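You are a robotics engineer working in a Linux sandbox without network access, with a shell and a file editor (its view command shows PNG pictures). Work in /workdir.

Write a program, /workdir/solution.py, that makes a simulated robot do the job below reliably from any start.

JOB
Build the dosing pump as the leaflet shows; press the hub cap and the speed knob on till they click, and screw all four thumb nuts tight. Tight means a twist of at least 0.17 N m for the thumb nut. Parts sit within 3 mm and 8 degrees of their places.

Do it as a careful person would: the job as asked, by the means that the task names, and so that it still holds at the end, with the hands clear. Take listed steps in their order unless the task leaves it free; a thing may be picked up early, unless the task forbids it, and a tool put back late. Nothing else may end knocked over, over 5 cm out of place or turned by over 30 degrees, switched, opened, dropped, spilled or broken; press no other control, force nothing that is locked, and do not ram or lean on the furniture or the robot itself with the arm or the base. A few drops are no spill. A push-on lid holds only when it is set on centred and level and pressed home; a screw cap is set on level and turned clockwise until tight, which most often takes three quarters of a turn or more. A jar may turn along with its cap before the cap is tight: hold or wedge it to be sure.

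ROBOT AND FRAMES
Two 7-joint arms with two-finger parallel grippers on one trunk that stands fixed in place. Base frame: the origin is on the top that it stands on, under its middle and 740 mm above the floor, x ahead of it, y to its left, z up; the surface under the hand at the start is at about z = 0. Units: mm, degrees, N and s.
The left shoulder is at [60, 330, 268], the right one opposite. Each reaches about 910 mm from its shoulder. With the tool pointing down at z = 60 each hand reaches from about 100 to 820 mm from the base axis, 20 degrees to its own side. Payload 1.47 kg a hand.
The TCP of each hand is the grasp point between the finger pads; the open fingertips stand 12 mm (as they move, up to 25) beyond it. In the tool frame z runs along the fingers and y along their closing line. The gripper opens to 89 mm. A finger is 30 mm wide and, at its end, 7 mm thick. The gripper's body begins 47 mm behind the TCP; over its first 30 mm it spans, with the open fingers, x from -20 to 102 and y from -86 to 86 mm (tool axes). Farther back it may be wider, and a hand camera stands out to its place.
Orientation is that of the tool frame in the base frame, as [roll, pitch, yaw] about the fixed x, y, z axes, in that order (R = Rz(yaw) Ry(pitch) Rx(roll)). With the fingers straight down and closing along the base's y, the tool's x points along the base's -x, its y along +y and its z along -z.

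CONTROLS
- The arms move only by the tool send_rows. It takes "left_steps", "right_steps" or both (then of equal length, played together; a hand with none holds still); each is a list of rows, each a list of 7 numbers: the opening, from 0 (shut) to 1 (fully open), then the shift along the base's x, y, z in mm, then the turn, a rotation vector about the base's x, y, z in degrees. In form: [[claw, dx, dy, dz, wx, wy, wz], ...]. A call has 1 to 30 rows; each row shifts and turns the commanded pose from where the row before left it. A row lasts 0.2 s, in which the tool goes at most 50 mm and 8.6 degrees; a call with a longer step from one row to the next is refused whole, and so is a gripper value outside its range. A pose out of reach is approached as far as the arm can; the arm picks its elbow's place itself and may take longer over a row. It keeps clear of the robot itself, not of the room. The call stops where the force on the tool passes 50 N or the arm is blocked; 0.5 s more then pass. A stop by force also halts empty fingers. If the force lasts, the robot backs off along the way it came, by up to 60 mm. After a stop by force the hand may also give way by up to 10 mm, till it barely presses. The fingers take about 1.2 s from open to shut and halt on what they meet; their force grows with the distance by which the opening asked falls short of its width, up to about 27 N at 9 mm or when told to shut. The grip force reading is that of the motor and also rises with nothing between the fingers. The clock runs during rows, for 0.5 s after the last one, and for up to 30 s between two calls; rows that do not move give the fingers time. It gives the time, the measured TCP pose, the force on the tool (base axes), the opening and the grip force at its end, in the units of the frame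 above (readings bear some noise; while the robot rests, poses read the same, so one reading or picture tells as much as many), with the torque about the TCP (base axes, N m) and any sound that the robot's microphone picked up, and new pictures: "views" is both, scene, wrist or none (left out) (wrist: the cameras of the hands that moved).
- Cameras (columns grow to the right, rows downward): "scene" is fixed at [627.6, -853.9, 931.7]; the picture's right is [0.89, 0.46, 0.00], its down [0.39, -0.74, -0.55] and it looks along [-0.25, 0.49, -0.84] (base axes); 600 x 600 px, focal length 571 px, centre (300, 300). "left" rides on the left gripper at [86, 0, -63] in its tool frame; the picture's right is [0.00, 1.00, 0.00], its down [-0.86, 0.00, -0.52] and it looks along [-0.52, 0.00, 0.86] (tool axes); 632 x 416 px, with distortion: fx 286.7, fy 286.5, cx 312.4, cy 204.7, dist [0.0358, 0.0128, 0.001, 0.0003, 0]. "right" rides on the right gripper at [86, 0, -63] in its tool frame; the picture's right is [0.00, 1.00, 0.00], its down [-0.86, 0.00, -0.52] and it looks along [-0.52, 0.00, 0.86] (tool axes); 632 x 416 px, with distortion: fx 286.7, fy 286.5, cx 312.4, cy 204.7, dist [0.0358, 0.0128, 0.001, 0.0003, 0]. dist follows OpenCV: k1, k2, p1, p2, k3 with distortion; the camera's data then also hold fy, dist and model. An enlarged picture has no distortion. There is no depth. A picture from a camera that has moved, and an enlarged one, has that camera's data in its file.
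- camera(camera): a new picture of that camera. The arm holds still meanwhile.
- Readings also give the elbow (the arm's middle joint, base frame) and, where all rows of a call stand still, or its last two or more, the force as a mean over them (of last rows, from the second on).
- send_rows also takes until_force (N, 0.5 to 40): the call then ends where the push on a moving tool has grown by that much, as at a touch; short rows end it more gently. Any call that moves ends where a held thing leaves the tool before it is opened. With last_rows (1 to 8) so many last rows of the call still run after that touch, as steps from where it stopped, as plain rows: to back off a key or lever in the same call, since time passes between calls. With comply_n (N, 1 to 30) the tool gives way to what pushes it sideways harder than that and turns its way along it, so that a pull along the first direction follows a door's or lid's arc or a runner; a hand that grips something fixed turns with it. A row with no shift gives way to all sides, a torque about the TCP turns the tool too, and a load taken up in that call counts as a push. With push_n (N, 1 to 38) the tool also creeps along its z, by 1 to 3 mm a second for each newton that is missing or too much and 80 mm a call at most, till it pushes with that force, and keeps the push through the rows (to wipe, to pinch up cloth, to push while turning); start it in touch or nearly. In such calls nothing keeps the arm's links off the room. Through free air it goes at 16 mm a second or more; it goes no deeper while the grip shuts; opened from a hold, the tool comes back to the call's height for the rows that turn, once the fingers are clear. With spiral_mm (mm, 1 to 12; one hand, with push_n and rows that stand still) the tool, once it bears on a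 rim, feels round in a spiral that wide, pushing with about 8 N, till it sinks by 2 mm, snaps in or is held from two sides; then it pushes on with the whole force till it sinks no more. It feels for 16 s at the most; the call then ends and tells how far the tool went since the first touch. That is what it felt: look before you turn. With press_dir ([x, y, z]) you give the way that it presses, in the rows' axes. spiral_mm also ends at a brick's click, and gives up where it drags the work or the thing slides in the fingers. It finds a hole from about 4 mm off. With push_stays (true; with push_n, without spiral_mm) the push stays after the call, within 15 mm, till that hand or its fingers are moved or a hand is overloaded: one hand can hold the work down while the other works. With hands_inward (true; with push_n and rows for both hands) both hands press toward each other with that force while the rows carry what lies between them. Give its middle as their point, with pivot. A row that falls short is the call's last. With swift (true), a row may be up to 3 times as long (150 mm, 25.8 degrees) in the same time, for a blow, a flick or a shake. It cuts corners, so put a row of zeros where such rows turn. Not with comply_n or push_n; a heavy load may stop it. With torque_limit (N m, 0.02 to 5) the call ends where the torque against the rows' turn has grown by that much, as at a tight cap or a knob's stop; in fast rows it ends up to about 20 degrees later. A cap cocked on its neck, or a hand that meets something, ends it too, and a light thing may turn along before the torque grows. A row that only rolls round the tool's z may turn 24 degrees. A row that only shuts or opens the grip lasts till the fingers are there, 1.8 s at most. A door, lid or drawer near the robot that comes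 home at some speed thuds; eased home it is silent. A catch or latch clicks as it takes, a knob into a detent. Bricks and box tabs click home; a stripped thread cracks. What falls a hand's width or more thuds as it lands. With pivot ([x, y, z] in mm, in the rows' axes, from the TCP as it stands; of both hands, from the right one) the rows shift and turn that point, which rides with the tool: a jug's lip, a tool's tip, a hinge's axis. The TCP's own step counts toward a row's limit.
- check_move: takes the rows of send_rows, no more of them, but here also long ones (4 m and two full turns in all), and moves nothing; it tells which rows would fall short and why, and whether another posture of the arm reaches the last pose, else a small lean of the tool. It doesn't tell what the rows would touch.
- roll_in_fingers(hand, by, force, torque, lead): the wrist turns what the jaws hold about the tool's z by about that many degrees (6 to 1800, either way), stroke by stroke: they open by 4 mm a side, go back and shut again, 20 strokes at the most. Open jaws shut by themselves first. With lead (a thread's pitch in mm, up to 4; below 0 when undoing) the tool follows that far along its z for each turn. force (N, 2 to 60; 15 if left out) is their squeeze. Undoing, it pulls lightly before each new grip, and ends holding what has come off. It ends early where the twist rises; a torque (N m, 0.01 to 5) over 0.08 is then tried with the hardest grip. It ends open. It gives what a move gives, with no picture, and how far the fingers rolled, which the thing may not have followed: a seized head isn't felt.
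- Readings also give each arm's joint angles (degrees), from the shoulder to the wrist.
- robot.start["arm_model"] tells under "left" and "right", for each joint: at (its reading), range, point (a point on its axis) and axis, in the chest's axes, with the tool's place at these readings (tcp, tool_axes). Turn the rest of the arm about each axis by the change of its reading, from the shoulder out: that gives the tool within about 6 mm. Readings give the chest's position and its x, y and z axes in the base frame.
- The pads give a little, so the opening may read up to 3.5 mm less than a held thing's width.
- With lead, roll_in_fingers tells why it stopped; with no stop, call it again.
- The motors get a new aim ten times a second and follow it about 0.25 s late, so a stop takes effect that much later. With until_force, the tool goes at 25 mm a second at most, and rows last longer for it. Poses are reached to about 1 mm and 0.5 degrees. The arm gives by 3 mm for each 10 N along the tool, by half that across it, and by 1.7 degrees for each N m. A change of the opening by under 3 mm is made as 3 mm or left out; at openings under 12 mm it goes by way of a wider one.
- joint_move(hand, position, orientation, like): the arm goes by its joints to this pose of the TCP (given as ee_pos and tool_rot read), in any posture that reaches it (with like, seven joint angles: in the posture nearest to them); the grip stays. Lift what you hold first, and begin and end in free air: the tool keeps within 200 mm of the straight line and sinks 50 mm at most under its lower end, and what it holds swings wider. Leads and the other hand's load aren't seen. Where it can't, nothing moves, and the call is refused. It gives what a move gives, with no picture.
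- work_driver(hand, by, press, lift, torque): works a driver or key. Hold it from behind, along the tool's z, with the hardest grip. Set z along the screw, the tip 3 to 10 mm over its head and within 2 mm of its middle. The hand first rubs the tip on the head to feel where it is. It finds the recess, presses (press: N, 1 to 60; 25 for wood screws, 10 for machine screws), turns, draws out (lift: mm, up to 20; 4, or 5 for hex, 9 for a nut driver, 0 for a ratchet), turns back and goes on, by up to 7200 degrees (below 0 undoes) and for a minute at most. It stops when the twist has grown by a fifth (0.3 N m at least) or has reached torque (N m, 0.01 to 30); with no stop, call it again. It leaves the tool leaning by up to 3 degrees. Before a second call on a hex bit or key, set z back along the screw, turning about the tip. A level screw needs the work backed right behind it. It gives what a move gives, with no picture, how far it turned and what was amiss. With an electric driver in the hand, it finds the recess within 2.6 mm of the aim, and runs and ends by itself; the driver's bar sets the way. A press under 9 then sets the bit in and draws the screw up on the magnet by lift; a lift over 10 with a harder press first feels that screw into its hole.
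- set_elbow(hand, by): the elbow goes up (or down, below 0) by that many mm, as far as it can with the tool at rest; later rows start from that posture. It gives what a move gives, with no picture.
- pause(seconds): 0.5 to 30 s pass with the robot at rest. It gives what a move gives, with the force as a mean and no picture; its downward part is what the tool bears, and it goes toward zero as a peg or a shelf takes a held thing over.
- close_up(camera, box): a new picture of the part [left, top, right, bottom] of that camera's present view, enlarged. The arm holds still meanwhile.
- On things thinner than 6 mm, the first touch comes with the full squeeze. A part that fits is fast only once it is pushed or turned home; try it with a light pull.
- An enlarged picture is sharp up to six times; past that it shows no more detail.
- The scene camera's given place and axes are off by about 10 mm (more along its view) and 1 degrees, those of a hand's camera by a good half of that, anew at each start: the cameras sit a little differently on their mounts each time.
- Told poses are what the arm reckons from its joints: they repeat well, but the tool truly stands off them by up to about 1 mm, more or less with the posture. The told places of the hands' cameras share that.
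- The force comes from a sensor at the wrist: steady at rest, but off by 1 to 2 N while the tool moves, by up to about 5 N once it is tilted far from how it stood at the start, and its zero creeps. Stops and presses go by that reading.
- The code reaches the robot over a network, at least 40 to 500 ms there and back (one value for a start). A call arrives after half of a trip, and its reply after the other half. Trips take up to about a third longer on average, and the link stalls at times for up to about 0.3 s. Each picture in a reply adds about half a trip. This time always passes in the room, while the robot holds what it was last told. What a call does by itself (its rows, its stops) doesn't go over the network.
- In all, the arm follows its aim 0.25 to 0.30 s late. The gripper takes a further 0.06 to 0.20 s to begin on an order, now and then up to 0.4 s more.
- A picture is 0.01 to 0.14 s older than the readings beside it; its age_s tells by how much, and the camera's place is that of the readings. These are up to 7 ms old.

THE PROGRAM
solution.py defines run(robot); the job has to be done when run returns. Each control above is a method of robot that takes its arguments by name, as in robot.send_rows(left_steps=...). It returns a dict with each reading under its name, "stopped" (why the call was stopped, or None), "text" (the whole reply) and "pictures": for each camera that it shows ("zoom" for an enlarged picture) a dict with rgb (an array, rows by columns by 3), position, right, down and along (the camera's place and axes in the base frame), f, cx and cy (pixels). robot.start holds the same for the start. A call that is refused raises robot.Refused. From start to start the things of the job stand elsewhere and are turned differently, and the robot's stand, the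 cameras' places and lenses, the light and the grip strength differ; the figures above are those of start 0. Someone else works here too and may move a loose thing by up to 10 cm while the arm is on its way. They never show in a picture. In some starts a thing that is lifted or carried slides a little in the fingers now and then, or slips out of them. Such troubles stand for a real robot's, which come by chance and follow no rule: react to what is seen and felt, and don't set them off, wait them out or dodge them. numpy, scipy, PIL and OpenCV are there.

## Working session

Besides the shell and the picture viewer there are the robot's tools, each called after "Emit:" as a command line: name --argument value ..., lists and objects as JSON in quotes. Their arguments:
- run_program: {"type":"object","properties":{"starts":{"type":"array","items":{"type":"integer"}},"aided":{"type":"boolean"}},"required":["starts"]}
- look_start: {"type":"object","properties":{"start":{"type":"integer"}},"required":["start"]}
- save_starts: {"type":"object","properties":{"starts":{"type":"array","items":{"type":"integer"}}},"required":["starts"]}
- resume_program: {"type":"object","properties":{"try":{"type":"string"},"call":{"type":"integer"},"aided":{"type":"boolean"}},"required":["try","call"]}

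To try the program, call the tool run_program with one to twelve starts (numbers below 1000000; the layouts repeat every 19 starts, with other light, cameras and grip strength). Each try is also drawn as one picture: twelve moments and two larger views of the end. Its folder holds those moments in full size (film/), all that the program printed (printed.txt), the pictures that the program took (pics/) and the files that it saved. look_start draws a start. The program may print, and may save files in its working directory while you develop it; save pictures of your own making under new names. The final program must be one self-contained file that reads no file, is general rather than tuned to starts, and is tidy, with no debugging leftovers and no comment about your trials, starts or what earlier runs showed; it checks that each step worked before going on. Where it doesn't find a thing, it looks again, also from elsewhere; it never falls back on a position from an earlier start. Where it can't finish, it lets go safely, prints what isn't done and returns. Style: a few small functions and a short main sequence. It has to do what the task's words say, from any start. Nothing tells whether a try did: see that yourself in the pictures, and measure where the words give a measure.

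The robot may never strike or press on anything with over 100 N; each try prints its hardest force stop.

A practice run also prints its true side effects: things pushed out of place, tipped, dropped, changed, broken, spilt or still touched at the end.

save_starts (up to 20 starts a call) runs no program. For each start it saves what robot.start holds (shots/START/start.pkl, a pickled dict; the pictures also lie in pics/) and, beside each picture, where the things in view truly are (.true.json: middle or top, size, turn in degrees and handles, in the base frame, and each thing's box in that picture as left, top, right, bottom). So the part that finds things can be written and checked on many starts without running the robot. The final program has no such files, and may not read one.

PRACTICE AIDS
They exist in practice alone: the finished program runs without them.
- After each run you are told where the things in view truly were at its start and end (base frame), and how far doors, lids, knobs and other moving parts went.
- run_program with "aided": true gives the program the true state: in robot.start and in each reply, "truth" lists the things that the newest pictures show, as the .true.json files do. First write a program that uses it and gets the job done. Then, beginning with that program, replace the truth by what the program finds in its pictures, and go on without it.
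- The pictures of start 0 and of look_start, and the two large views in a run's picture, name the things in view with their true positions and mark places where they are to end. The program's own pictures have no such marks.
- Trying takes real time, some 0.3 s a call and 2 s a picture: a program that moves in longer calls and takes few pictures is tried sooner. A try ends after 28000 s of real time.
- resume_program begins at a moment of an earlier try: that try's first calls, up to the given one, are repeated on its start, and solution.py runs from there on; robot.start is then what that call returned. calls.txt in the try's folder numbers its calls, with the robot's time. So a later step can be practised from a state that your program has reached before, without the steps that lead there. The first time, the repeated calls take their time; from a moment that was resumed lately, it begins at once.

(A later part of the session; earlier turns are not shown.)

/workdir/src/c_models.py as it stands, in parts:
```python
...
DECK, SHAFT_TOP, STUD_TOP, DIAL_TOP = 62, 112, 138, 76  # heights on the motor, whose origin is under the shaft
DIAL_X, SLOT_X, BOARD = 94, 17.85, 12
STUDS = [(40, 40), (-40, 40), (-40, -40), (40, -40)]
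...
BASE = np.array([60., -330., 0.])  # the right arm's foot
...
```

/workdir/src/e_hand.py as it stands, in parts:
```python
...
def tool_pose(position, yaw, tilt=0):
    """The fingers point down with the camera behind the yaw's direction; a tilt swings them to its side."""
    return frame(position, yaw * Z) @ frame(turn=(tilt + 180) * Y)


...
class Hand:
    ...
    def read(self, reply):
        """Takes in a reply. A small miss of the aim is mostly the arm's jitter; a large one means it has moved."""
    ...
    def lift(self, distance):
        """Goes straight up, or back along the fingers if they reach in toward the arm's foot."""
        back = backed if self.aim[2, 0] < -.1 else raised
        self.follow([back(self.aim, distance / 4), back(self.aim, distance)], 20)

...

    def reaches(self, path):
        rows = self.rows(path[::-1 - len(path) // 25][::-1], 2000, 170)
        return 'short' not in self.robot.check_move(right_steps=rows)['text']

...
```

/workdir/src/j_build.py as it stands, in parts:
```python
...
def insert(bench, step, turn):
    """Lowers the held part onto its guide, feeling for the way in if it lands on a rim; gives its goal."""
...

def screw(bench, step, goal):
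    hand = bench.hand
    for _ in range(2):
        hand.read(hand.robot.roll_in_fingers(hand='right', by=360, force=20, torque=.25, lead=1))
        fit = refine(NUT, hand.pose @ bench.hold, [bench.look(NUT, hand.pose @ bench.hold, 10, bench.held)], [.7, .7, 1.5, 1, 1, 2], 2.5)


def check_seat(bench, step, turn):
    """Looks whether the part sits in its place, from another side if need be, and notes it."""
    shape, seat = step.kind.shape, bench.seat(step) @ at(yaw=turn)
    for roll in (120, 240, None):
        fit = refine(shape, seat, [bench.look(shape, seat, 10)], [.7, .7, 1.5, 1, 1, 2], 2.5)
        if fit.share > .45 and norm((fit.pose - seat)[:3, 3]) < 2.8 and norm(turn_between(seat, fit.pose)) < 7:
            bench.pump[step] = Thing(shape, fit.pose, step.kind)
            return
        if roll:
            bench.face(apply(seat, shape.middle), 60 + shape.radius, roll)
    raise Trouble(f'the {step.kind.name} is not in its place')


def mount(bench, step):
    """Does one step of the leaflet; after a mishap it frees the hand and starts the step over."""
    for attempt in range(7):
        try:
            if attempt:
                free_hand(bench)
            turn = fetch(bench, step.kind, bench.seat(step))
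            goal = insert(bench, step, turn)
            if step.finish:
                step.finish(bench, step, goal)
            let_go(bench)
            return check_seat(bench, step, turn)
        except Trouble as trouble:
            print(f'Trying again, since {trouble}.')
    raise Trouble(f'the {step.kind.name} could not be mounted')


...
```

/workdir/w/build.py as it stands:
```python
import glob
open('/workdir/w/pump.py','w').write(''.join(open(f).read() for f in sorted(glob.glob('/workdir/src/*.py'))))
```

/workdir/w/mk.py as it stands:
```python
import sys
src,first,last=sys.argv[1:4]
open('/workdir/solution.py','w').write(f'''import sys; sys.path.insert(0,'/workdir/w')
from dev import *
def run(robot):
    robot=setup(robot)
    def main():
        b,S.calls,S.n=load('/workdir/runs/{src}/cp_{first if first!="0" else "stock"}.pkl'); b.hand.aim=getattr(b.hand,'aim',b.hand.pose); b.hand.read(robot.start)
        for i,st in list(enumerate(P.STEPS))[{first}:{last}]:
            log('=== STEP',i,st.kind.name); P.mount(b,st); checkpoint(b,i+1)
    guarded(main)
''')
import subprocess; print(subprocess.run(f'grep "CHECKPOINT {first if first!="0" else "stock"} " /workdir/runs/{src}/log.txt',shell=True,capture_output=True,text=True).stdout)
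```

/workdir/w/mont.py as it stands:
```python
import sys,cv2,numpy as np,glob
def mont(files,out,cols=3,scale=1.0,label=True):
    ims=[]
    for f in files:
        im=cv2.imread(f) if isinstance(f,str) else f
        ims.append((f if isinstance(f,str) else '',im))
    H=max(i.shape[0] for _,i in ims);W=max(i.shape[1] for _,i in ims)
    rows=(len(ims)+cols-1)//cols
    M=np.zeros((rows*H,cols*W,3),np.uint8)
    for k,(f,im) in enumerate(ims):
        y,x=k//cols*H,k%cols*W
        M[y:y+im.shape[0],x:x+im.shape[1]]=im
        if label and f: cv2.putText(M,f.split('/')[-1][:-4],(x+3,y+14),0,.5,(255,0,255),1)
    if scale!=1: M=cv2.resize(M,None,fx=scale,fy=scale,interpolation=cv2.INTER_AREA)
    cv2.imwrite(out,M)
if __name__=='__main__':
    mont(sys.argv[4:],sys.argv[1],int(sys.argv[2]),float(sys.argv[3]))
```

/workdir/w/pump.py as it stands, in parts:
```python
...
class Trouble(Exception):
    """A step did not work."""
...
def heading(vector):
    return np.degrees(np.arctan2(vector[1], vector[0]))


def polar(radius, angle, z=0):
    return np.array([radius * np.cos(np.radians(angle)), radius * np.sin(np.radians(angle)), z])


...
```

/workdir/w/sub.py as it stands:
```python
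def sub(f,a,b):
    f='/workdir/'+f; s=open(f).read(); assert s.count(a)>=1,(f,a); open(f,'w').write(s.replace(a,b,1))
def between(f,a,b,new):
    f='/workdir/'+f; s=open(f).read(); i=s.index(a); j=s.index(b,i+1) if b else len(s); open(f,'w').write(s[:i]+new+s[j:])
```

Emit:
resume_program --try "020_start0" --call 464

```text
start 0: the program ran to its end; ended at 874 s after 5 calls; force stops 0; side effects: none; picture: runs/021_start0/film.png
truly, at the start (base frame, mm): pump motor middle [307.0, -331.0, 69.0], turned -59.0 degrees; thrust washer middle [318.0, -79.0, 22.0], turned -48.0 degrees; drive disc middle [221.0, 29.0, 25.0], turned -48.0 degrees; roller pin middle [169.0, -18.0, 22.0], turned -48.0 degrees; roller middle [297.0, 39.0, 10.0], turned -30.0 degrees; roller pin middle [202.0, -55.0, 22.0], turned -48.0 degrees; roller middle [409.0, -272.0, 10.0], turned 71.0 degrees; roller pin middle [235.0, -92.0, 22.0], turned -48.0 degrees; roller middle [417.0, -180.0, 10.0], turned -148.0 degrees; keeper disc middle [271.0, -27.0, 24.0], turned -48.0 degrees; track housing middle [534.0, -311.0, 28.0], turned -115.0 degrees; inlet fitting middle [509.0, -541.0, 15.0], turned -129.0 degrees; outlet fitting middle [733.0, -569.0, 15.0], turned 27.0 degrees; pump cover middle [666.0, -399.0, 30.0], turned -41.0 degrees; speed knob middle [456.0, -390.0, 9.0], turned 128.0 degrees; thumb nut middle [783.0, -539.0, 8.0], turned -49.0 degrees
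truly, at the end (base frame, mm): pump motor middle [307.0, -331.0, 69.0], turned -59.0 degrees; drive disc middle [292.0, -306.0, 70.0], turned -177.0 degrees; roller pin middle [309.0, -294.0, 87.0], turned -88.0 degrees; roller pin middle [273.0, -296.0, 87.0], turned -132.0 degrees; roller middle [293.0, -327.0, 85.0], turned -50.0 degrees; roller pin middle [293.0, -327.0, 87.0], turned -31.0 degrees; keeper disc middle [292.0, -306.0, 98.0], turned -56.0 degrees; track housing middle [292.0, -306.0, 90.0], turned -59.0 degrees; inlet fitting middle [232.0, -322.0, 102.0], turned -59.0 degrees; outlet fitting middle [251.0, -352.0, 102.0], turned -59.0 degrees; pump cover middle [291.0, -306.0, 128.0], turned -59.0 degrees; hub cap middle [292.0, -305.0, 110.0], turned 43.0 degrees; speed knob middle [456.0, -390.0, 9.0], turned 128.0 degrees; thumb nut middle [783.0, -539.0, 8.0], turned -49.0 degrees; thumb nut middle [347.0, -319.0, 131.0], turned 37.0 degrees; thumb nut middle [385.0, -474.0, 8.0], turned 130.0 degrees
.3, 62.5, 28.7] [179.8, -0.5, 1.3] [-33.1, -485.9, 504.0]
time: 741.2
left_ee_pos: [229.7, 169.9, 560.0]
left_tool_rot: [-179.9, 0.1, -179.9]
left_ft_force: [-0.3, 0.4, 0.2]
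left_mean force: [-0.33, 0.39, 0.3]
left_wrist_torque: [-0.07, -0.06, 0.0]
left_width: 88.8
left_grasp_force: 0.2
left_joint angles: [29.0, -27.4, 7.0, 83.4, 3.9, 123.6, -142.6]
left_elbow: [-20.0, 367.0, 551.9]
right_ee_pos: [346.6, -318.8, 158.0]
right_tool_rot: [-179.8, 0.5, -178.7]
right_ft_force: [-0.5, 0.2, -0.2]
right_mean force: [-0.49, 0.04, -0.16]
right_wrist_torque: [-0.02, -0.07, 0.01]
right_width: 36.4
right_grasp_force: 0.1
right_joint angles: [-41.2, -43.2, 42.4, 157.0, 31.6, 61.2, 154.9]
right_elbow: [-46.0, -189.9, 508.2]
chest position: [-0.0, 0.1, 267.9]
chest axes: [[1.0, 0.0, 0.0], [0.0, 1.0, 0.0], [0.0, 0.0, 1.0]]
fingers rolled: 360.0
strokes: 3
time: 802.4
left_ee_pos: [229.7, 169.9, 560.0]
left_tool_rot: [-179.9, 0.1, -179.9]
left_ft_force: [-0.3, 0.3, 0.2]
left_mean force: [-0.43, 0.25, 0.25]
left_wrist_torque: [-0.04, -0.06, 0.0]
left_width: 88.8
left_grasp_force: 0.1
left_joint angles: [29.0, -27.4, 6.9, 83.4, 3.9, 123.6, -142.6]
left_elbow: [-20.0, 367.0, 551.9]
right_ee_pos: [346.8, -318.8, 154.8]
right_tool_rot: [-179.7, 0.5, 150.4]
right_ft_force: [-0.8, 0.1, -0.1]
right_mean force: [-0.68, 0.11, -0.06]
right_wrist_torque: [-0.02, -0.12, 0.01]
right_width: 35.2
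right_grasp_force: 0.1
right_joint angles: [-55.2, -53.7, 54.2, 155.5, 43.8, 69.4, 175.5]
right_elbow: [-29.1, -127.1, 466.1]
chest position: [-0.0, 0.1, 267.9]
chest axes: [[1.0, 0.0, 0.0], [0.0, 1.0, 0.0], [0.0, 0.0, 1.0]]
fingers rolled: 930.0
strokes: 6
time: 872.8
left_ee_pos: [229.6, 169.9, 560.0]
left_tool_rot: [-179.9, 0.1, -179.9]
left_ft_force: [-0.3, 0.3, 0.3]
left_mean force: [-0.37, 0.25, 0.16]
left_wrist_torque: [-0.05, -0.07, -0.01]
left_width: 88.8
left_grasp_force: 0.1
left_joint angles: [29.1, -27.4, 6.9, 83.4, 3.9, 123.6, -142.6]
left_elbow: [-20.0, 367.0, 551.9]
right_ee_pos: [346.7, -319.0, 151.5]
right_tool_rot: [-179.6, 0.0, -165.5]
right_ft_force: [-0.4, 0.5, -0.3]
right_mean force: [-0.52, 0.5, -0.16]
right_wrist_torque: [-0.06, -0.06, 0.01]
right_width: 35.6
right_grasp_force: 0.1
right_joint angles: [-46.4, -45.3, 47.7, 156.8, 35.9, 62.5, 138.3]
right_elbow: [-38.0, -170.0, 499.0]
chest position: [-0.0, 0.1, 267.9]
chest axes: [[1.0, 0.0, 0.0], [0.0, 1.0, 0.0], [0.0, 0.0, 1.0]]
fingers rolled: 862.0
strokes: 7
stopped: the twist at the wrist rose to the torque asked for
```

```bash
cd /workdir && cat > /tmp/e1.py <<'EOF'
import sys; sys.path.insert(0,'/workdir/w')
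from sub import *
sub('src/e_hand.py','    def reaches(self','''    def roll(self, by, torque):
        """Screws what is between the fingers clockwise and leaves them open; tells whether it has come tight."""
        reply = self.robot.roll_in_fingers(hand='right', by=by, force=20, torque=torque, lead=PITCH)
        self.read(reply)
        self.aim, self.claw = self.pose, self.width / 88.8
        return 'rose to the torque' in reply['text']

    def unwind(self):
        """Goes up and takes a plain posture, in which the wrist can roll far either way."""
        bearing = heading(self.pose[:3, 3] - BASE)
        rest = tool_pose(BASE + polar(380, bearing, 340), bearing + 180)
        with suppress(Trouble):
            self.lift(max(300 - self.pose[2, 3], 0))
        with suppress(self.robot.Refused):
            angles = Rotation.from_matrix(rest[:3, :3]).as_euler('xyz', degrees=True)
            self.read(self.robot.joint_move(hand='right', position=rest[:3, 3].tolist(), orientation=angles.tolist(),
                                            like=[float(bearing), -15, 0, 110, 0, 95, 0]))
        self.aim = self.pose

    def reaches(self''')
sub('src/c_models.py','DIAL_X, SLOT_X, BOARD = 94, 17.85, 12','DIAL_X, SLOT_X, BOARD, PITCH = 94, 17.85, 12, 1')
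between('src/j_build.py','def screw(','def check_seat','''def screw(bench, step, goal):
    hand = bench.hand
    for _ in range(6):
        if hand.roll(float(np.clip((hand.pose[2, 3] - goal[2, 3] + 3) / PITCH * 360, 180, 1800)), .24):
            return
    raise Trouble('the thumb nut does not come tight')


''')
sub('src/j_build.py','''            return check_seat(bench, step, turn)
''','''            check_seat(bench, step, turn)
            if step.finish is screw:
                bench.hand.unwind()
            return
''')
EOF
python3 /tmp/e1.py && python3 w/build.py && python3 w/mk.py 020_start0 14 19
```

```text
[ 446   696s   46r] CHECKPOINT 14 call 446
```

Emit:
resume_program --try "020_start0" --call 446

```text
start 0: the program ran to its end; ended at 1545 s after 193 calls; force stops 0; side effects: none; picture: runs/022_start0/film.png
truly, at the start (base frame, mm): pump motor middle [307.0, -331.0, 69.0], turned -59.0 degrees; thrust washer middle [318.0, -79.0, 22.0], turned -48.0 degrees; drive disc middle [221.0, 29.0, 25.0], turned -48.0 degrees; roller pin middle [169.0, -18.0, 22.0], turned -48.0 degrees; roller middle [297.0, 39.0, 10.0], turned -30.0 degrees; roller pin middle [202.0, -55.0, 22.0], turned -48.0 degrees; roller middle [409.0, -272.0, 10.0], turned 71.0 degrees; roller pin middle [235.0, -92.0, 22.0], turned -48.0 degrees; roller middle [417.0, -180.0, 10.0], turned -148.0 degrees; keeper disc middle [271.0, -27.0, 24.0], turned -48.0 degrees; track housing middle [534.0, -311.0, 28.0], turned -115.0 degrees; inlet fitting middle [509.0, -541.0, 15.0], turned -129.0 degrees; outlet fitting middle [733.0, -569.0, 15.0], turned 27.0 degrees; pump cover middle [666.0, -399.0, 30.0], turned -41.0 degrees; speed knob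 middle [456.0, -390.0, 9.0], turned 128.0 degrees; thumb nut middle [783.0, -539.0, 8.0], turned -49.0 degrees
truly, at the end (base frame, mm): pump motor middle [307.0, -331.0, 69.0], turned -59.0 degrees; roller pin middle [309.0, -294.0, 87.0], turned -88.0 degrees; keeper disc middle [292.0, -306.0, 98.0], turned -56.0 degrees; track housing middle [292.0, -306.0, 90.0], turned -59.0 degrees; inlet fitting middle [232.0, -322.0, 102.0], turned -59.0 degrees; outlet fitting middle [251.0, -352.0, 102.0], turned -59.0 degrees; pump cover middle [291.0, -306.0, 128.0], turned -59.0 degrees; hub cap middle [292.0, -305.0, 110.0], turned 43.0 degrees; speed knob middle [341.0, -386.0, 72.0], turned 101.0 degrees; thumb nut middle [278.0, -360.0, 131.0], turned -58.0 degrees; thumb nut middle [347.0, -319.0, 131.0], turned 37.0 degrees; thumb nut middle [305.0, -250.0, 131.0], turned 147.0 degrees; thumb nut middle [237.0, -292.0, 131.0], turned -139.0 degrees; cover parts board middle [649.0, -457.0, 10.0], turned -41.0 degrees; rotor parts board middle [230.0, -63.0, 10.0], turned -48.0 degrees; dosing pump leaflet middle [522.0, 11.0, 133.0], turned -41.0 degrees
```

```bash
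cd /workdir; grep -v "send_rows\|feel left\|LANDMARKS" runs/022_start0/log.txt | sed "s/'hand': 'right', //; s/'force': 20, //; s/{'position'.*}//" | cut -c1-250 | head -120
```

```text
[ 446     0s    0r] === STEP 14 thumb nut
[ 448     0s    1r] direct thumb nut (720.6,-302.3,0.2 y-0.2 l0.0) ('pick', '(720.6,-302.3,30.2 roll222 tilt-0.0 wr661)', 'turn', 240)
[ 451   702s    4r]   travel -> (720.4,-302.3,90.5 roll222 tilt-0.2 wr662) [ 29.  55. -43.  70.  37.  69. -60.]
[ 452   702s    5r]   fit#117 NUT (720.6,-302.2,0.2 y-135.2 l0.0) d=[-0.06  0.06  0.  ] t=[0.   0.   0.07] share=0.74 len=208
[ 456   710s   10r] taken w 24.4 hold [-0.16  0.   29.9 ] nominal [ 0.    0.   29.99]
[ 458   713s   14r]   travel -> (346.5,-319.8,212.6 roll179 tilt0.1 wr286) [ 48. -47. -38. 150. -29.  73.  28.]
[ 460   713s   16r]   fit#119 guide14 (291.8,-306.2,0.2 y-58.5 l0.0) d=[ 0.08  0.16 -0.  ] t=[ 0.  0. -0.] share=0.75 len=42
[ 461   713s   18r]   fit#120 NUT (346.4,-320.3,183.1 y-178.3 l0.3) d=[ 0.   -0.29  0.37] t=[ 0.15  0.34 -0.04] share=0.85 len=137
[ 461   713s   18r] hold [-0.21  0.27 29.54] axis [  0.33   0.26 -57.3 ] w 24.4
[ 461   713s   18r] aim (346.8,-319.0,152.5 roll179 tilt0.3 wr285)
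[ 465   787s  139r]   roll_in_fingers n=0 {'by': 1800.0, 'torque': 0.24, 'lead': 1} [ 347.7 -318.8  155.1] w 36.4 F [-0.5  0.2 -0.2] T [-0.02 -0.08  0.01] J [-55. -54.  54. 156.  44.  69. 175.] fingers rolled: 1110.0 | strokes: 7
[ 466   848s  242r]   roll_in_fingers n=0 {'by': 1800.0, 'torque': 0.24, 'lead': 1} [ 346.  -318.7  152.1] w 35.2 F [-0.7  0.4 -0.2] T [-0.05 -0.1   0.  ] J [-55. -54.  54. 156.  44.  69. 175.] fingers rolled: 900.0 | strokes: 6
[ 467   873s  291r]   roll_in_fingers n=0 {'by': 931.7289691670487, 'torque': 0.24, 'lead': 1} [ 346.5 -318.8  151.9] w 35.6 F [-0.6  0.4 -0.3] T [-0.06 -0.09  0.  ] J [-45. -44.  46. 157.  35.  62. 138.] fingers rolled: 140.0 | strokes: 3 | stopped:
[ 470   876s  294r]   fit#121 NUT (346.4,-319.7,123.5 y-178.5 l0.2) d=[-0.33 -0.17  0.51] t=[ 0.11 -0.18  0.  ] share=0.66 len=208
[ 472   883s  297r]   joint_move n=0  [ 439.9 -314.6  340.1] w 41.6 F [-0.4  0.5  0. ] T [-0.06 -0.06  0.01] J [ 15. -19. -10. 118.  -4.  81.   3.] 
[ 472   883s  297r] CHECKPOINT 15 call 472
[ 472   883s  297r] === STEP 15 thumb nut
[ 473   883s  298r]   check: (row 14: the arm is stretched; short by 32.0 mm and 1.0 degrees; no clear posture reaches the last pose from here; it does with the tool turned by [15.0, -26.0, 0.0] degr
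[ 474   883s  299r]   check: (row 14: the arm is stretched; short by 30.0 mm and 2.0 degrees; no clear posture reaches the last pose from here; it does with the tool turned by [8.0, -29.0, 0.0] degre
[ 475   883s  299r]   check: (row 14: the arm is stretched; short by 30.0 mm and 0.0 degrees; no clear posture reaches the last pose from here; it does with the tool turned by [0.0, -30.0, 0.0] degre
[ 476   883s  300r]   check: (row 14: the arm is stretched; short by 30.0 mm and 2.0 degrees; no clear posture reaches the last pose from here; it does with the tool turned by [0.0, -30.0, 0.0] degre
[ 477   883s  301r]   check: (row 14: the arm is stretched; short by 30.0 mm and 1.0 degrees; no clear posture reaches the last pose from here; it does with the tool turned by [8.0, -29.0, 0.0] degre
[ 478   883s  301r]   check: (row 14: the arm is stretched; short by 40.0 mm and 1.0 degrees; no clear posture reaches the last pose from here; it does with the tool turned by [15.0, -26.0, 0.0] degr
[ 479   883s  302r]   check: (row 14: the arm is stretched; short by 40.0 mm and 2.0 degrees; no clear posture reaches the last pose from here; it does with the tool turned by [8.0, -29.0, 0.0] degre
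[ 480   883s  302r]   check: (row 13: the arm is stretched; short by 3.0 mm and 0.0 degrees; no clear posture reaches the last pose from here; it does with the tool turned by [0.0, -30.0, 0.0] degree
[ 481   883s  303r]   check: (row 14: the arm is stretched; short by 39.0 mm and 3.0 degrees; no clear posture reaches the last pose from here; it does with the tool turned by [0.0, -30.0, 0.0] degre
[ 482   883s  303r]   check: (row 14: the arm is stretched; short by 40.0 mm and 1.0 degrees; no clear posture reaches the last pose from here; it does with the tool turned by [8.0, -29.0, 0.0] degre
[ 483   883s  304r]   check: (row 13: the arm is stretched; short by 5.0 mm and 1.0 degrees; no clear posture reaches the last pose from here; it does with the tool turned by [15.0, -26.0, 0.0] degre
[ 484   883s  305r]   check: (row 16: the arm is stretched; short by 35.0 mm and 7.0 degrees; no clear posture reaches the last pose from here; it does with the tool turned by [-15.0, -26.0, 0.0] deg
[ 485   883s  305r]   check: (row 15: the arm is stretched; short by 39.0 mm and 7.0 degrees; no clear posture reaches the last pose from here; it does with the tool turned by [-8.0, -29.0, 0.0] degr
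[ 486   883s  306r]   check: (row 14: the arm is stretched; short by 40.0 mm and 6.0 degrees; no clear posture reaches the last pose from here; it does with the tool turned by [0.0, -30.0, 0.0] degre
[ 487   883s  306r]   check: (row 13: the arm is stretched; short by 7.0 mm and 1.0 degrees; no clear posture reaches the last pose from here; it does with the tool turned by [8.0, -29.0, 0.0] degree
[ 487   883s  306r] direct thumb nut (782.6,-539.8,0.2 y0.0 l0.0) None
[ 489   883s  307r] direct thumb nut (542.9,-588.6,0.2 y-0.1 l0.0) ('pick', '(546.5,-592.1,30.2 roll163 tilt-0.0 wr553)', 'turn', 255)
[ 492   894s  311r]   travel -> (546.1,-591.9,89.8 roll163 tilt-0.1 wr552) [ -8.  27. -23. 107.  14.  49.   7.]
[ 493   894s  312r]   fit#122 NUT (543.0,-588.2,0.2 y134.7 l0.0) d=[0.09 0.41 0.  ] t=[ 0.    0.   -0.15] share=0.65 len=207
[ 497   902s  317r] taken w 24.8 hold [-4.49  0.   30.51] nominal [-5.    0.   29.99]
[ 499   906s  320r]   travel -> (240.8,-292.1,213.1 roll185 tilt0.0 wr185) [ 20. -65.  -6. 164.  -6.  81.   1.]
[ 501   906s  323r]   fit#124 guide15 (291.9,-305.8,0.2 y-58.4 l0.0) d=[ 0.07  0.06 -0.  ] t=[ 0.  0. -0.] share=0.79 len=42
[ 502   906s  324r]   fit#125 NUT (236.3,-293.6,182.9 y-163.6 l0.2) d=[-0.15 -0.3   0.28] t=[ 0.04  0.24 -0.01] share=0.84 len=146
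[ 502   906s  324r] hold [-4.75  0.23 30.22] axis [  0.11   0.11 -57.3 ] w 24.8
[ 502   906s  324r] aim (241.3,-291.0,153.3 roll185 tilt0.1 wr185)
[ 506   978s  451r]   roll_in_fingers n=0 {'by': 1800.0, 'torque': 0.24, 'lead': 1} [ 236.6 -292.3  156. ] w 38.0 F [-0.5  0.5 -0.2] T [-0.06 -0.07  0.01] J [-20. -74.  32. 172.  30.  81. 118.] fingers rolled: 1050.0 | strokes: 7
[ 507  1040s  559r]   roll_in_fingers n=0 {'by': 1800.0, 'torque': 0.24, 'lead': 1} [ 236.7 -292.7  152.9] w 37.2 F [-0.5  0.4 -0.3] T [-0.05 -0.07  0.01] J [-20. -73.  31. 172.  30.  80. 118.] fingers rolled: 900.0 | strokes: 6
[ 508  1076s  624r]   roll_in_fingers n=0 {'by': 950.8765274479526, 'torque': 0.24, 'lead': 1} [ 236.7 -292.5  152.6] w 35.6 F [-0.6  0.4  0. ] T [-0.04 -0.08  0.  ] J [ 14. -64.  -2. 174.  -2.  71.  -6.] fingers rolled: 244.0 | strokes: 4 | stopped:
[ 511  1079s  627r]   fit#126 NUT (236.9,-292.8,123.8 y-163.5 l0.2) d=[ 0.12 -0.06  0.79] t=[-0.08  0.24 -0.03] share=0.76 len=208
[ 513  1084s  630r]   joint_move n=0  [ 432.5 -250.   340.1] w 41.6 F [-0.8  0.7 -0.4] T [-0.06 -0.12  0.01] J [  0. -19.  10. 117.   3.  82.  -3.] 
[ 513  1084s  630r] CHECKPOINT 16 call 513
[ 513  1084s  630r] === STEP 16 thumb nut
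[ 514  1084s  631r]   check: (row 16: the arm is stretched; short by 32.0 mm and 1.0 degrees; no clear posture reaches the last pose from here; it does with the tool turned by [15.0, -26.0, 0.0] degr
[ 515  1084s  632r]   check: (row 16: the arm is stretched; short by 31.0 mm and 2.0 degrees; no clear posture reaches the last pose from here; it does with the tool turned by [8.0, -29.0, 0.0] degre
[ 516  1084s  632r]   check: (row 16: the arm is stretched; short by 33.0 mm and 1.0 degrees; no clear posture reaches the last pose from here; it does with the tool turned by [0.0, -30.0, 0.0] degre
[ 517  1084s  633r]   check: (row 16: the arm is stretched; short by 33.0 mm and 3.0 degrees; no clear posture reaches the last pose from here; it does with the tool turned by [0.0, -30.0, 0.0] degre
[ 518  1084s  634r]   check: (row 16: the arm is stretched; short by 36.0 mm and 0.0 degrees; no clear posture reaches the last pose from here; it does with the tool turned by [8.0, -29.0, 0.0] degre
[ 519  1084s  635r]   check: (row 15: the arm is stretched; short by 5.0 mm and 0.0 degrees; no clear posture reaches the last pose from here; it does with the tool turned by [15.0, -26.0, 0.0] degre
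[ 520  1084s  635r]   check: (row 15: the arm is stretched; short by 5.0 mm and 0.0 degrees; no clear posture reaches the last pose from here; it does with the tool turned by [8.0, -29.0, 0.0] degree
[ 521  1084s  636r]   check: (row 15: the arm is stretched; short by 5.0 mm and 0.0 degrees; no clear posture reaches the last pose from here; it does with the tool turned by [0.0, -30.0, 0.0] degree
[ 522  1084s  636r]   check: (row 15: the arm is stretched; short by 5.0 mm and 0.0 degrees; no clear posture reaches the last pose from here; it does with the tool turned by [0.0, -30.0, 0.0] degree
[ 523  1084s  637r]   check: (row 15: the arm is stretched; short by 8.0 mm and 0.0 degrees; no clear posture reaches the last pose from here; it does with the tool turned by [8.0, -29.0, 0.0] degree
[ 524  1084s  637r]   check: (row 15: the arm is stretched; short by 11.0 mm and 1.0 degrees; no clear posture reaches the last pose from here; it does with the tool turned by [15.0, -26.0, 0.0] degr
[ 525  1084s  638r]   check: (row 17: the arm is stretched; short by 10.0 mm and 2.0 degrees; no clear posture reaches the last pose from here; it does with the tool turned by [-15.0, -26.0, 0.0] deg
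[ 526  1084s  638r]   check: (row 15: the arm is stretched; short by 7.0 mm and 1.0 degrees; no clear posture reaches the last pose from here; it does with the tool turned by [-8.0, -29.0, 0.0] degre
[ 527  1084s  639r]   check: (row 15: the arm is stretched; short by 8.0 mm and 1.0 degrees; no clear posture reaches the last pose from here; it does with the tool turned by [0.0, -30.0, 0.0] degree
[ 528  1084s  640r]   check: (row 15: the arm is stretched; short by 11.0 mm and 1.0 degrees; no clear posture reaches the last pose from here; it does with the tool turned by [8.0, -29.0, 0.0] degre
[ 528  1084s  640r] direct thumb nut (782.6,-539.8,0.2 y0.0 l0.0) None
[ 530  1084s  640r] direct thumb nut (384.5,-474.0,0.2 y-0.0 l0.0) ('pick', '(384.5,-474.0,30.2 roll159 tilt-0.0 wr355)', 'turn', 240)
[ 533  1095s  644r]   travel -> (383.6,-474.9,90.4 roll159 tilt0.3 wr353) [-19.  -8.  -5. 152.  -1.  36.  22.]
[ 534  1095s  645r]   fit#127 NUT (384.7,-474.1,0.2 y135.2 l0.0) d=[ 0.21 -0.11  0.  ] t=[0.  0.  0.2] share=0.61 len=208
[ 538  1103s  650r] taken w 24.8 hold [-0.14  0.   29.4 ] nominal [ 0.    0.   29.99]
[ 540  1106s  653r]   travel -> (304.4,-251.4,212.5 roll164 tilt0.2 wr256) [  6. -45.  11. 156.   8.  68.   8.]
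[ 542  1106s  656r]   fit#129 guide16 (292.0,-306.1,0.3 y-58.5 l0.0) d=[ 0.07  0.05 -0.  ] t=[0. 0. 0.] share=0.79 len=42
[ 543  1106s  657r]   fit#130 NUT (304.2,-251.5,183.0 y-178.7 l0.2) d=[-0.19 -0.17 -0.1 ] t=[ 0.24  0.09 -0.07] share=0.83 len=148
[ 543  1106s  657r] hold [-0.35  0.13 29.5 ] axis [  0.28   0.04 -57.3 ] w 24.8
[ 543  1106s  657r] aim (305.4,-250.9,152.6 roll164 tilt0.3 wr256)
[ 547  1178s  772r]   roll_in_fingers n=0 {'by': 1800.0, 'torque': 0.24, 'lead': 1} [ 304.9 -250.3  155.1] w 37.6 F [-0.6  0.1 -0.2] T [ 0.   -0.1   0.01] J [-26. -52.  44. 161.  36.  67. 167.] fingers rolled: 1080.0 | strokes: 7
[ 548  1240s  878r]   roll_in_fingers n=0 {'by': 1800.0, 'torque': 0.24, 'lead': 1} [ 305.7 -250.4  152.6] w 37.6 F [-0.7  0.2 -0.4] T [-0.01 -0.1   0.01] J [-26. -51.  43. 161.  35.  66. 168.] fingers rolled: 900.0 | strokes: 6
[ 549  1274s  938r]   roll_in_fingers n=0 {'by': 1076.6986864664523, 'torque': 0.24, 'lead': 1} [ 305.4 -250.4  152.3] w 35.6 F [-0.8  0.2 -0.3] T [-0.01 -0.11  0.  ] J [ 10. -39.   9. 163.   6.  56.  23.] fingers rolled: 182.0 | strokes: 4 | stopped
[ 552  1277s  941r]   fit#131 NUT (305.3,-250.9,124.0 y-178.5 l0.4) d=[0.23 0.2  0.93] t=[ 0.07  0.35 -0.04] share=0.82 len=208
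[ 554  1281s  944r]   joint_move n=0  [ 421.5 -211.6  340.5] w 41.6 F [-0.8  0.1 -0.4] T [ 0.   -0.12  0.  ] J [ 28. -19.  -9. 118.  -3.  82.   3.] 
[ 554  1281s  944r] CHECKPOINT 17 call 554
[ 554  1281s  944r] === STEP 17 thumb nut
[ 555  1281s  945r]   check: (row 16: the arm is stretched; short by 38.0 mm and 2.0 degrees; no clear posture reaches the last pose from here; it does with the tool turned by [15.0, -26.0, 0.0] degr
[ 556  1281s  946r]   check: (row 16: the arm is stretched; short by 39.0 mm and 3.0 degrees; no clear posture reaches the last pose from here; it does with the tool turned by [8.0, -29.0, 0.0] degre
[ 557  1281s  946r]   check: (row 16: the arm is stretched; short by 38.0 mm and 1.0 degrees; no clear posture reaches the last pose from here; it does with the tool turned by [0.0, -30.0, 0.0] degre
[ 558  1281s  947r]   check: (row 16: the arm is stretched; short by 40.0 mm and 3.0 degrees; no clear posture reaches the last pose from here; it does with the tool turned by [0.0, -30.0, 0.0] degre
[ 559  1281s  948r]   check: (row 16: the arm is stretched; short by 39.0 mm and 0.0 degrees; no clear posture reaches the last pose from here; it does with the tool turned by [8.0, -29.0, 0.0] degre
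[ 560  1281s  949r]   check: (row 15: the arm is stretched; short by 9.0 mm and 0.0 degrees; no clear posture reaches the last pose from here; it does with the tool turned by [15.0, -26.0, 0.0] degre
[ 561  1281s  949r]   check: (row 15: the arm is stretched; short by 9.0 mm and 1.0 degrees; no clear posture reaches the last pose from here; it does with the tool turned by [8.0, -29.0, 0.0] degree
[ 562  1281s  950r]   check: (row 15: the arm is stretched; short by 8.0 mm and 0.0 degrees; no clear posture reaches the last pose from here; it does with the tool turned by [0.0, -30.0, 0.0] degree
[ 563  1281s  951r]   check: (row 15: the arm is stretched; short by 10.0 mm and 1.0 degrees; no clear posture reaches the last pose from here; it does with the tool turned by [0.0, -30.0, 0.0] degre
[ 564  1281s  952r]   check: (row 15: the arm is stretched; short by 8.0 mm and 0.0 degrees; no clear posture reaches the last pose from here; it does with the tool turned by [8.0, -29.0, 0.0] degree
[ 565  1281s  952r]   check: (row 15: the arm is stretched; short by 8.0 mm and 1.0 degrees; no clear posture reaches the last pose from here; it does with the tool turned by [15.0, -26.0, 0.0] degre
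[ 566  1281s  953r]   check: (row 17: the arm is stretched; short by 16.0 mm and 3.0 degrees; no clear posture reaches the last pose from here; it does with the tool turned by [-15.0, -26.0, 0.0] deg
[ 567  1281s  954r]   check: (row 16: the arm is stretched; short by 10.0 mm and 2.0 degrees; no clear posture reaches the last pose from here; it does with the tool turned by [-8.0, -29.0, 0.0] degr
[ 568  1281s  954r]   check: (row 15: the arm is stretched; short by 4.0 mm and 0.0 degrees; no clear posture reaches the last pose from here; it does with the tool turned by [0.0, -30.0, 0.0] degree
[ 569  1281s  955r]   check: (row 15: the arm is stretched; short by 9.0 mm and 1.0 degrees; no clear posture reaches the last pose from here; it does with the tool turned by [8.0, -29.0, 0.0] degree
[ 569  1281s  955r] direct thumb nut (782.6,-539.8,0.2 y0.0 l0.0) None
[ 570  1281s  958r] righting thumb nut (782.6,-539.8,0.2 y0.0 l0.0) ('pick', '(778.3,-538.7,29.3 roll181 tilt12.0 wr686)', 'w', np.float64(25.0), 'tipping', 0, 'cost', np.float64(-0.9))
[ 573  1295s  962r]   travel -> (766.0,-535.8,86.6 roll182 tilt12.0 wr673) [ -5.  56. -20.  62.  20.  53. -11.]
[ 574  1295s  962r]   fit#132 NUT (782.7,-539.9,0.2 y0.0 l0.0) d=[ 0.12 -0.05  0.  ] t=[ 0.    0.   -0.03] share=0.68 len=212
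[ 578  1303s  967r] taken w 24.4 hold [-2.33  0.   30.9 ] nominal [-1.66  0.   29.36]
[ 581  1306s  971r]   travel -> (533.2,-310.9,90.0 roll180 tilt11.8 wr412) [ 24.   8. -22. 138.   6.  23.  -4.]
[ 582  1306s  973r]   fit#133 NUT (537.3,-311.2,60.0 y17.4 l0.8) d=[ 0.16 -0.35  0.68] t=[ 0.15  0.53 -0.1 ] share=0.77 len=161
[ 582  1306s  973r] hold [-2.12  0.34 30.25] axis [ 12.52   0.08 -55.91] w 24.4
[ 588  1316s  980r]   travel -> (538.4,-311.1,122.9 roll180 tilt0.1 wr478) [ 23.  10. -22. 124.   5.  47.  -4.]
[ 589  1316s  982r]   fit#134 NUT (537.7,-311.4,0.2 y0.1 l0.0) d=[-0.29 -0.13  0.  ] t=[0.   0.   0.13] share=0.64 len=211
[ 589  1316s  982r]   fit#135 ROLLER (539.9,-320.1,9.2 y170.8 l90.0) d=[ 3.56  1.01 -1.  ] t=[  9.9  122.46 122.46] share=0.33 len=146
[ 589  1316s  983r]   fit#136 ROLLER (533.7,-303.2,8.1 y29.2 l66.2) d=[-4.59  0.93  0.19] t=[-40.83 -17.56   4.44] share=0.35 len=159
[ 589  1316s  983r] examine thumb nut [ 537.99 -311.27    0.24] -> ('thumb nut', array([ 537.7 , -311.4 ,    8.24]), '(537.7,-311.4,0.2 y0.1 l0.0)')
[ 591  1316s  984r] direct thumb nut (537.7,-311.4,0.2 y0.1 l0.0) ('pick', '(537.7,-311.4,30.2 roll178 tilt-0.0 wr478)', 'turn', 240)
[ 594  1322s  986r]   travel -> (537.5,-311.5,90.6 roll178 tilt-0.1 wr478) [ 23.  14. -21. 125.   7.  42.  -3.]
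[ 595  1322s  987r]   fit#137 NUT (538.0,-311.4,0.2 y-179.7 l0.0) d=[0.26 0.03 0.  ] t=[0.  0.  0.2] share=0.72 len=208
[ 599  1330s  992r] taken w 24.4 hold [ 0.51  0.   29.96] nominal [ 0.    0.   29.99]
[ 601  1333s  995r]   travel -> (278.2,-361.0,213.0 roll190 tilt-0.3 wr222) [ 14. -56. -18. 160. -15.  76.   6.]
[ 603  1333s  997r]   fit#139 guide17 (291.6,-305.8,0.3 y-58.5 l0.0) d=[0.01 0.05 0.  ] t=[0. 0. 0.] share=0.72 len=42
[ 604  1333s  998r]   fit#140 NUT (279.0,-361.3,183.3 y-178.8 l0.6) d=[ 0.55 -0.29  0.26] t=[ 0.08  0.39 -0.  ] share=0.83 len=136
[ 604  1333s  998r] hold [ 1.   0.3 29.7] axis [  0.29   0.09 -57.3 ] w 24.4
[ 604  1333s  998r] aim (277.3,-360.5,152.8 roll190 tilt0.3 wr218)
[ 608  1406s 1128r]   roll_in_fingers n=0 {'by': 1800.0, 'torque': 0.24, 'lead': 1} [ 277.7 -360.4  156. ] w 36.4 F [-1.   0.3 -0.5] T [-0.02 -0.15  0.01] J [-44. -61.  36. 167.  32.  72. 162.] fingers rolled: 1100.0 | strokes: 7
[ 609  1468s 1253r]   roll_in_fingers n=0 {'by': 1800.0, 'torque': 0.24, 'lead': 1} [ 278.  -360.3  153. ] w 35.6 F [-0.9  0.3 -0.2] T [-0.03 -0.13  0.01] J [-44. -60.  36. 167.  32.  71. 163.] fingers rolled: 900.0 | strokes: 6
```

```bash
cd /workdir && awk '/STEP 18/{f=1} f' runs/022_start0/log.txt | cut -c1-230; grep -o "fingers rolled.*stopped.*" runs/022_start0/log.txt; ls runs/022_start0/fit14*; python3 w/mont.py w/m1.png 3 1 runs/020_start0/fit115.jpg runs/020_start0/fit116.jpg runs/022_start0/fit131.jpg runs/022_start0/fit14[456].jpg
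```

```text
[ 615  1509s 1324r] === STEP 18 speed knob
[ 617  1509s 1325r] direct speed knob (456.1,-390.0,0.2 y0.2 l0.0) ('pick', '(456.1,-390.0,29.1 roll174 tilt-0.0 wr401)', 'turn', 195)
[ 620  1515s 1328r]   travel -> (455.9,-390.0,89.7 roll174 tilt0.0 wr400) [-18.   0.  10. 142.  -0.  38.   6.]
[ 621  1515s 1329r]   fit#142 KNOB (456.1,-390.0,0.2 y165.0 l0.0) d=[-0.02 -0.01  0.  ] t=[ 0.    0.   -0.19] share=0.62 len=208
[ 623  1519s 1332r]   send_rows n=6 {'until_force': 6} [ 455.2 -389.7   28.5] w 34.4 F [-0.9  0.3 -0.5] T [-0.03 -0.14  0.  ] 
[ 623  1519s 1332r]   feel left 1.1 off goal [-0.89  0.26 -0.57] [-0.12 -0.07  0.08]
[ 625  1523s 1335r] taken w 27.6 hold [ 0.88  0.   28.5 ] nominal [ 0.    0.   28.87]
[ 627  1525s 1338r]   travel -> (340.1,-385.1,176.7 roll148 tilt0.1 wr285) [-23. -35.  11. 156.   7.  58.  26.]
[ 628  1525s 1339r]   fit#143 LANDMARKS (291.5,-306.0,0.3 y-58.5 l0.0) d=[-0.11 -0.17 -0.01] t=[ 0.    0.   -0.05] share=0.67 len=140
[ 629  1525s 1340r]   fit#144 DIAL (291.3,-306.2,0.3 y-58.4 l0.0) d=[-0.08 -0.06  0.  ] t=[0.   0.   0.09] share=0.85 len=138
[ 630  1525s 1341r]   fit#145 KNOB (340.2,-385.8,147.5 y136.6 l0.6) d=[-0.45 -0.08 -0.67] t=[ 0.38  0.41 -0.01] share=0.61 len=159
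[ 630  1525s 1341r] hold [ 0.52  0.37 29.17] axis [  0.65  -0.01 -57.3 ] w 27.6
[ 630  1525s 1341r] aim (340.2,-385.4,93.4 roll147 tilt0.7 wr283)
[ 632  1531s 1348r]   send_rows n=8 {'until_force': 8} [ 340.4 -385.5  103.8] w 27.6 F [-3.5  0.8  5.4] T [ 0.   -0.05  0.01] 
[ 632  1531s 1348r]   feel left 2.4 off goal [ 0.21 -0.09 10.37] [0.13 0.18 0.11]
[ 633  1535s 1359r]   send_rows n=3 {'push_n': 10, 'spiral_mm': 3} [ 339.8 -385.1   92.9] w 27.6 F [-1.2  0.4  0.5] T [-0.05 -0.14  0.  ] the right tool went since the first touch: [-1.0, 0.5, -10.6] | stopped in row 3 (right hand
[ 634  1536s 1365r]   send_rows n=2 {'until_force': 4} [ 340.  -385.2   92.9] w 27.6 F [-1.3  0.4  0.6] T [-0.05 -0.15  0.  ] stopped in row 2 TOUCH
[ 634  1536s 1365r]   feel left 2.5 off goal [-0.19  0.21 -0.53] [-0.24 -0.78  0.07]
[ 635  1540s 1377r]   send_rows n=14 {'until_force': 28} [ 340.7 -385.8   88.5] w 27.2 F [-12.7   0.3  25.6] T [-0.11  0.1  -0.02] heard: snap
[ 635  1540s 1377r]   feel left 9.1 off goal [ 0.51 -0.39 -4.93] [-0.39 -0.52 -0.05]
[ 639  1545s 1384r]   fit#146 KNOB (340.7,-386.2,63.6 y136.5 l0.2) d=[ 0.03  0.05 -0.63] t=[-0.17  0.05  0.  ] share=0.58 len=208
[ 639  1545s 1384r] CHECKPOINT 19 call 639
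[ 639  1545s 1384r] END
fingers rolled: 140.0 | strokes: 3 | stopped: the twist at the wrist rose to the torque asked for
fingers rolled: 244.0 | strokes: 4 | stopped: the twist at the wrist rose to the torque asked for
fingers rolled: 182.0 | strokes: 4 | stopped: the twist at the wrist rose to the torque asked for
fingers rolled: 182.0 | strokes: 4 | stopped: the twist at the wrist rose to the torque asked for
runs/022_start0/fit140.jpg
runs/022_start0/fit141.jpg
runs/022_start0/fit142.jpg
runs/022_start0/fit143.jpg
runs/022_start0/fit144.jpg
runs/022_start0/fit145.jpg
runs/022_start0/fit146.jpg
```

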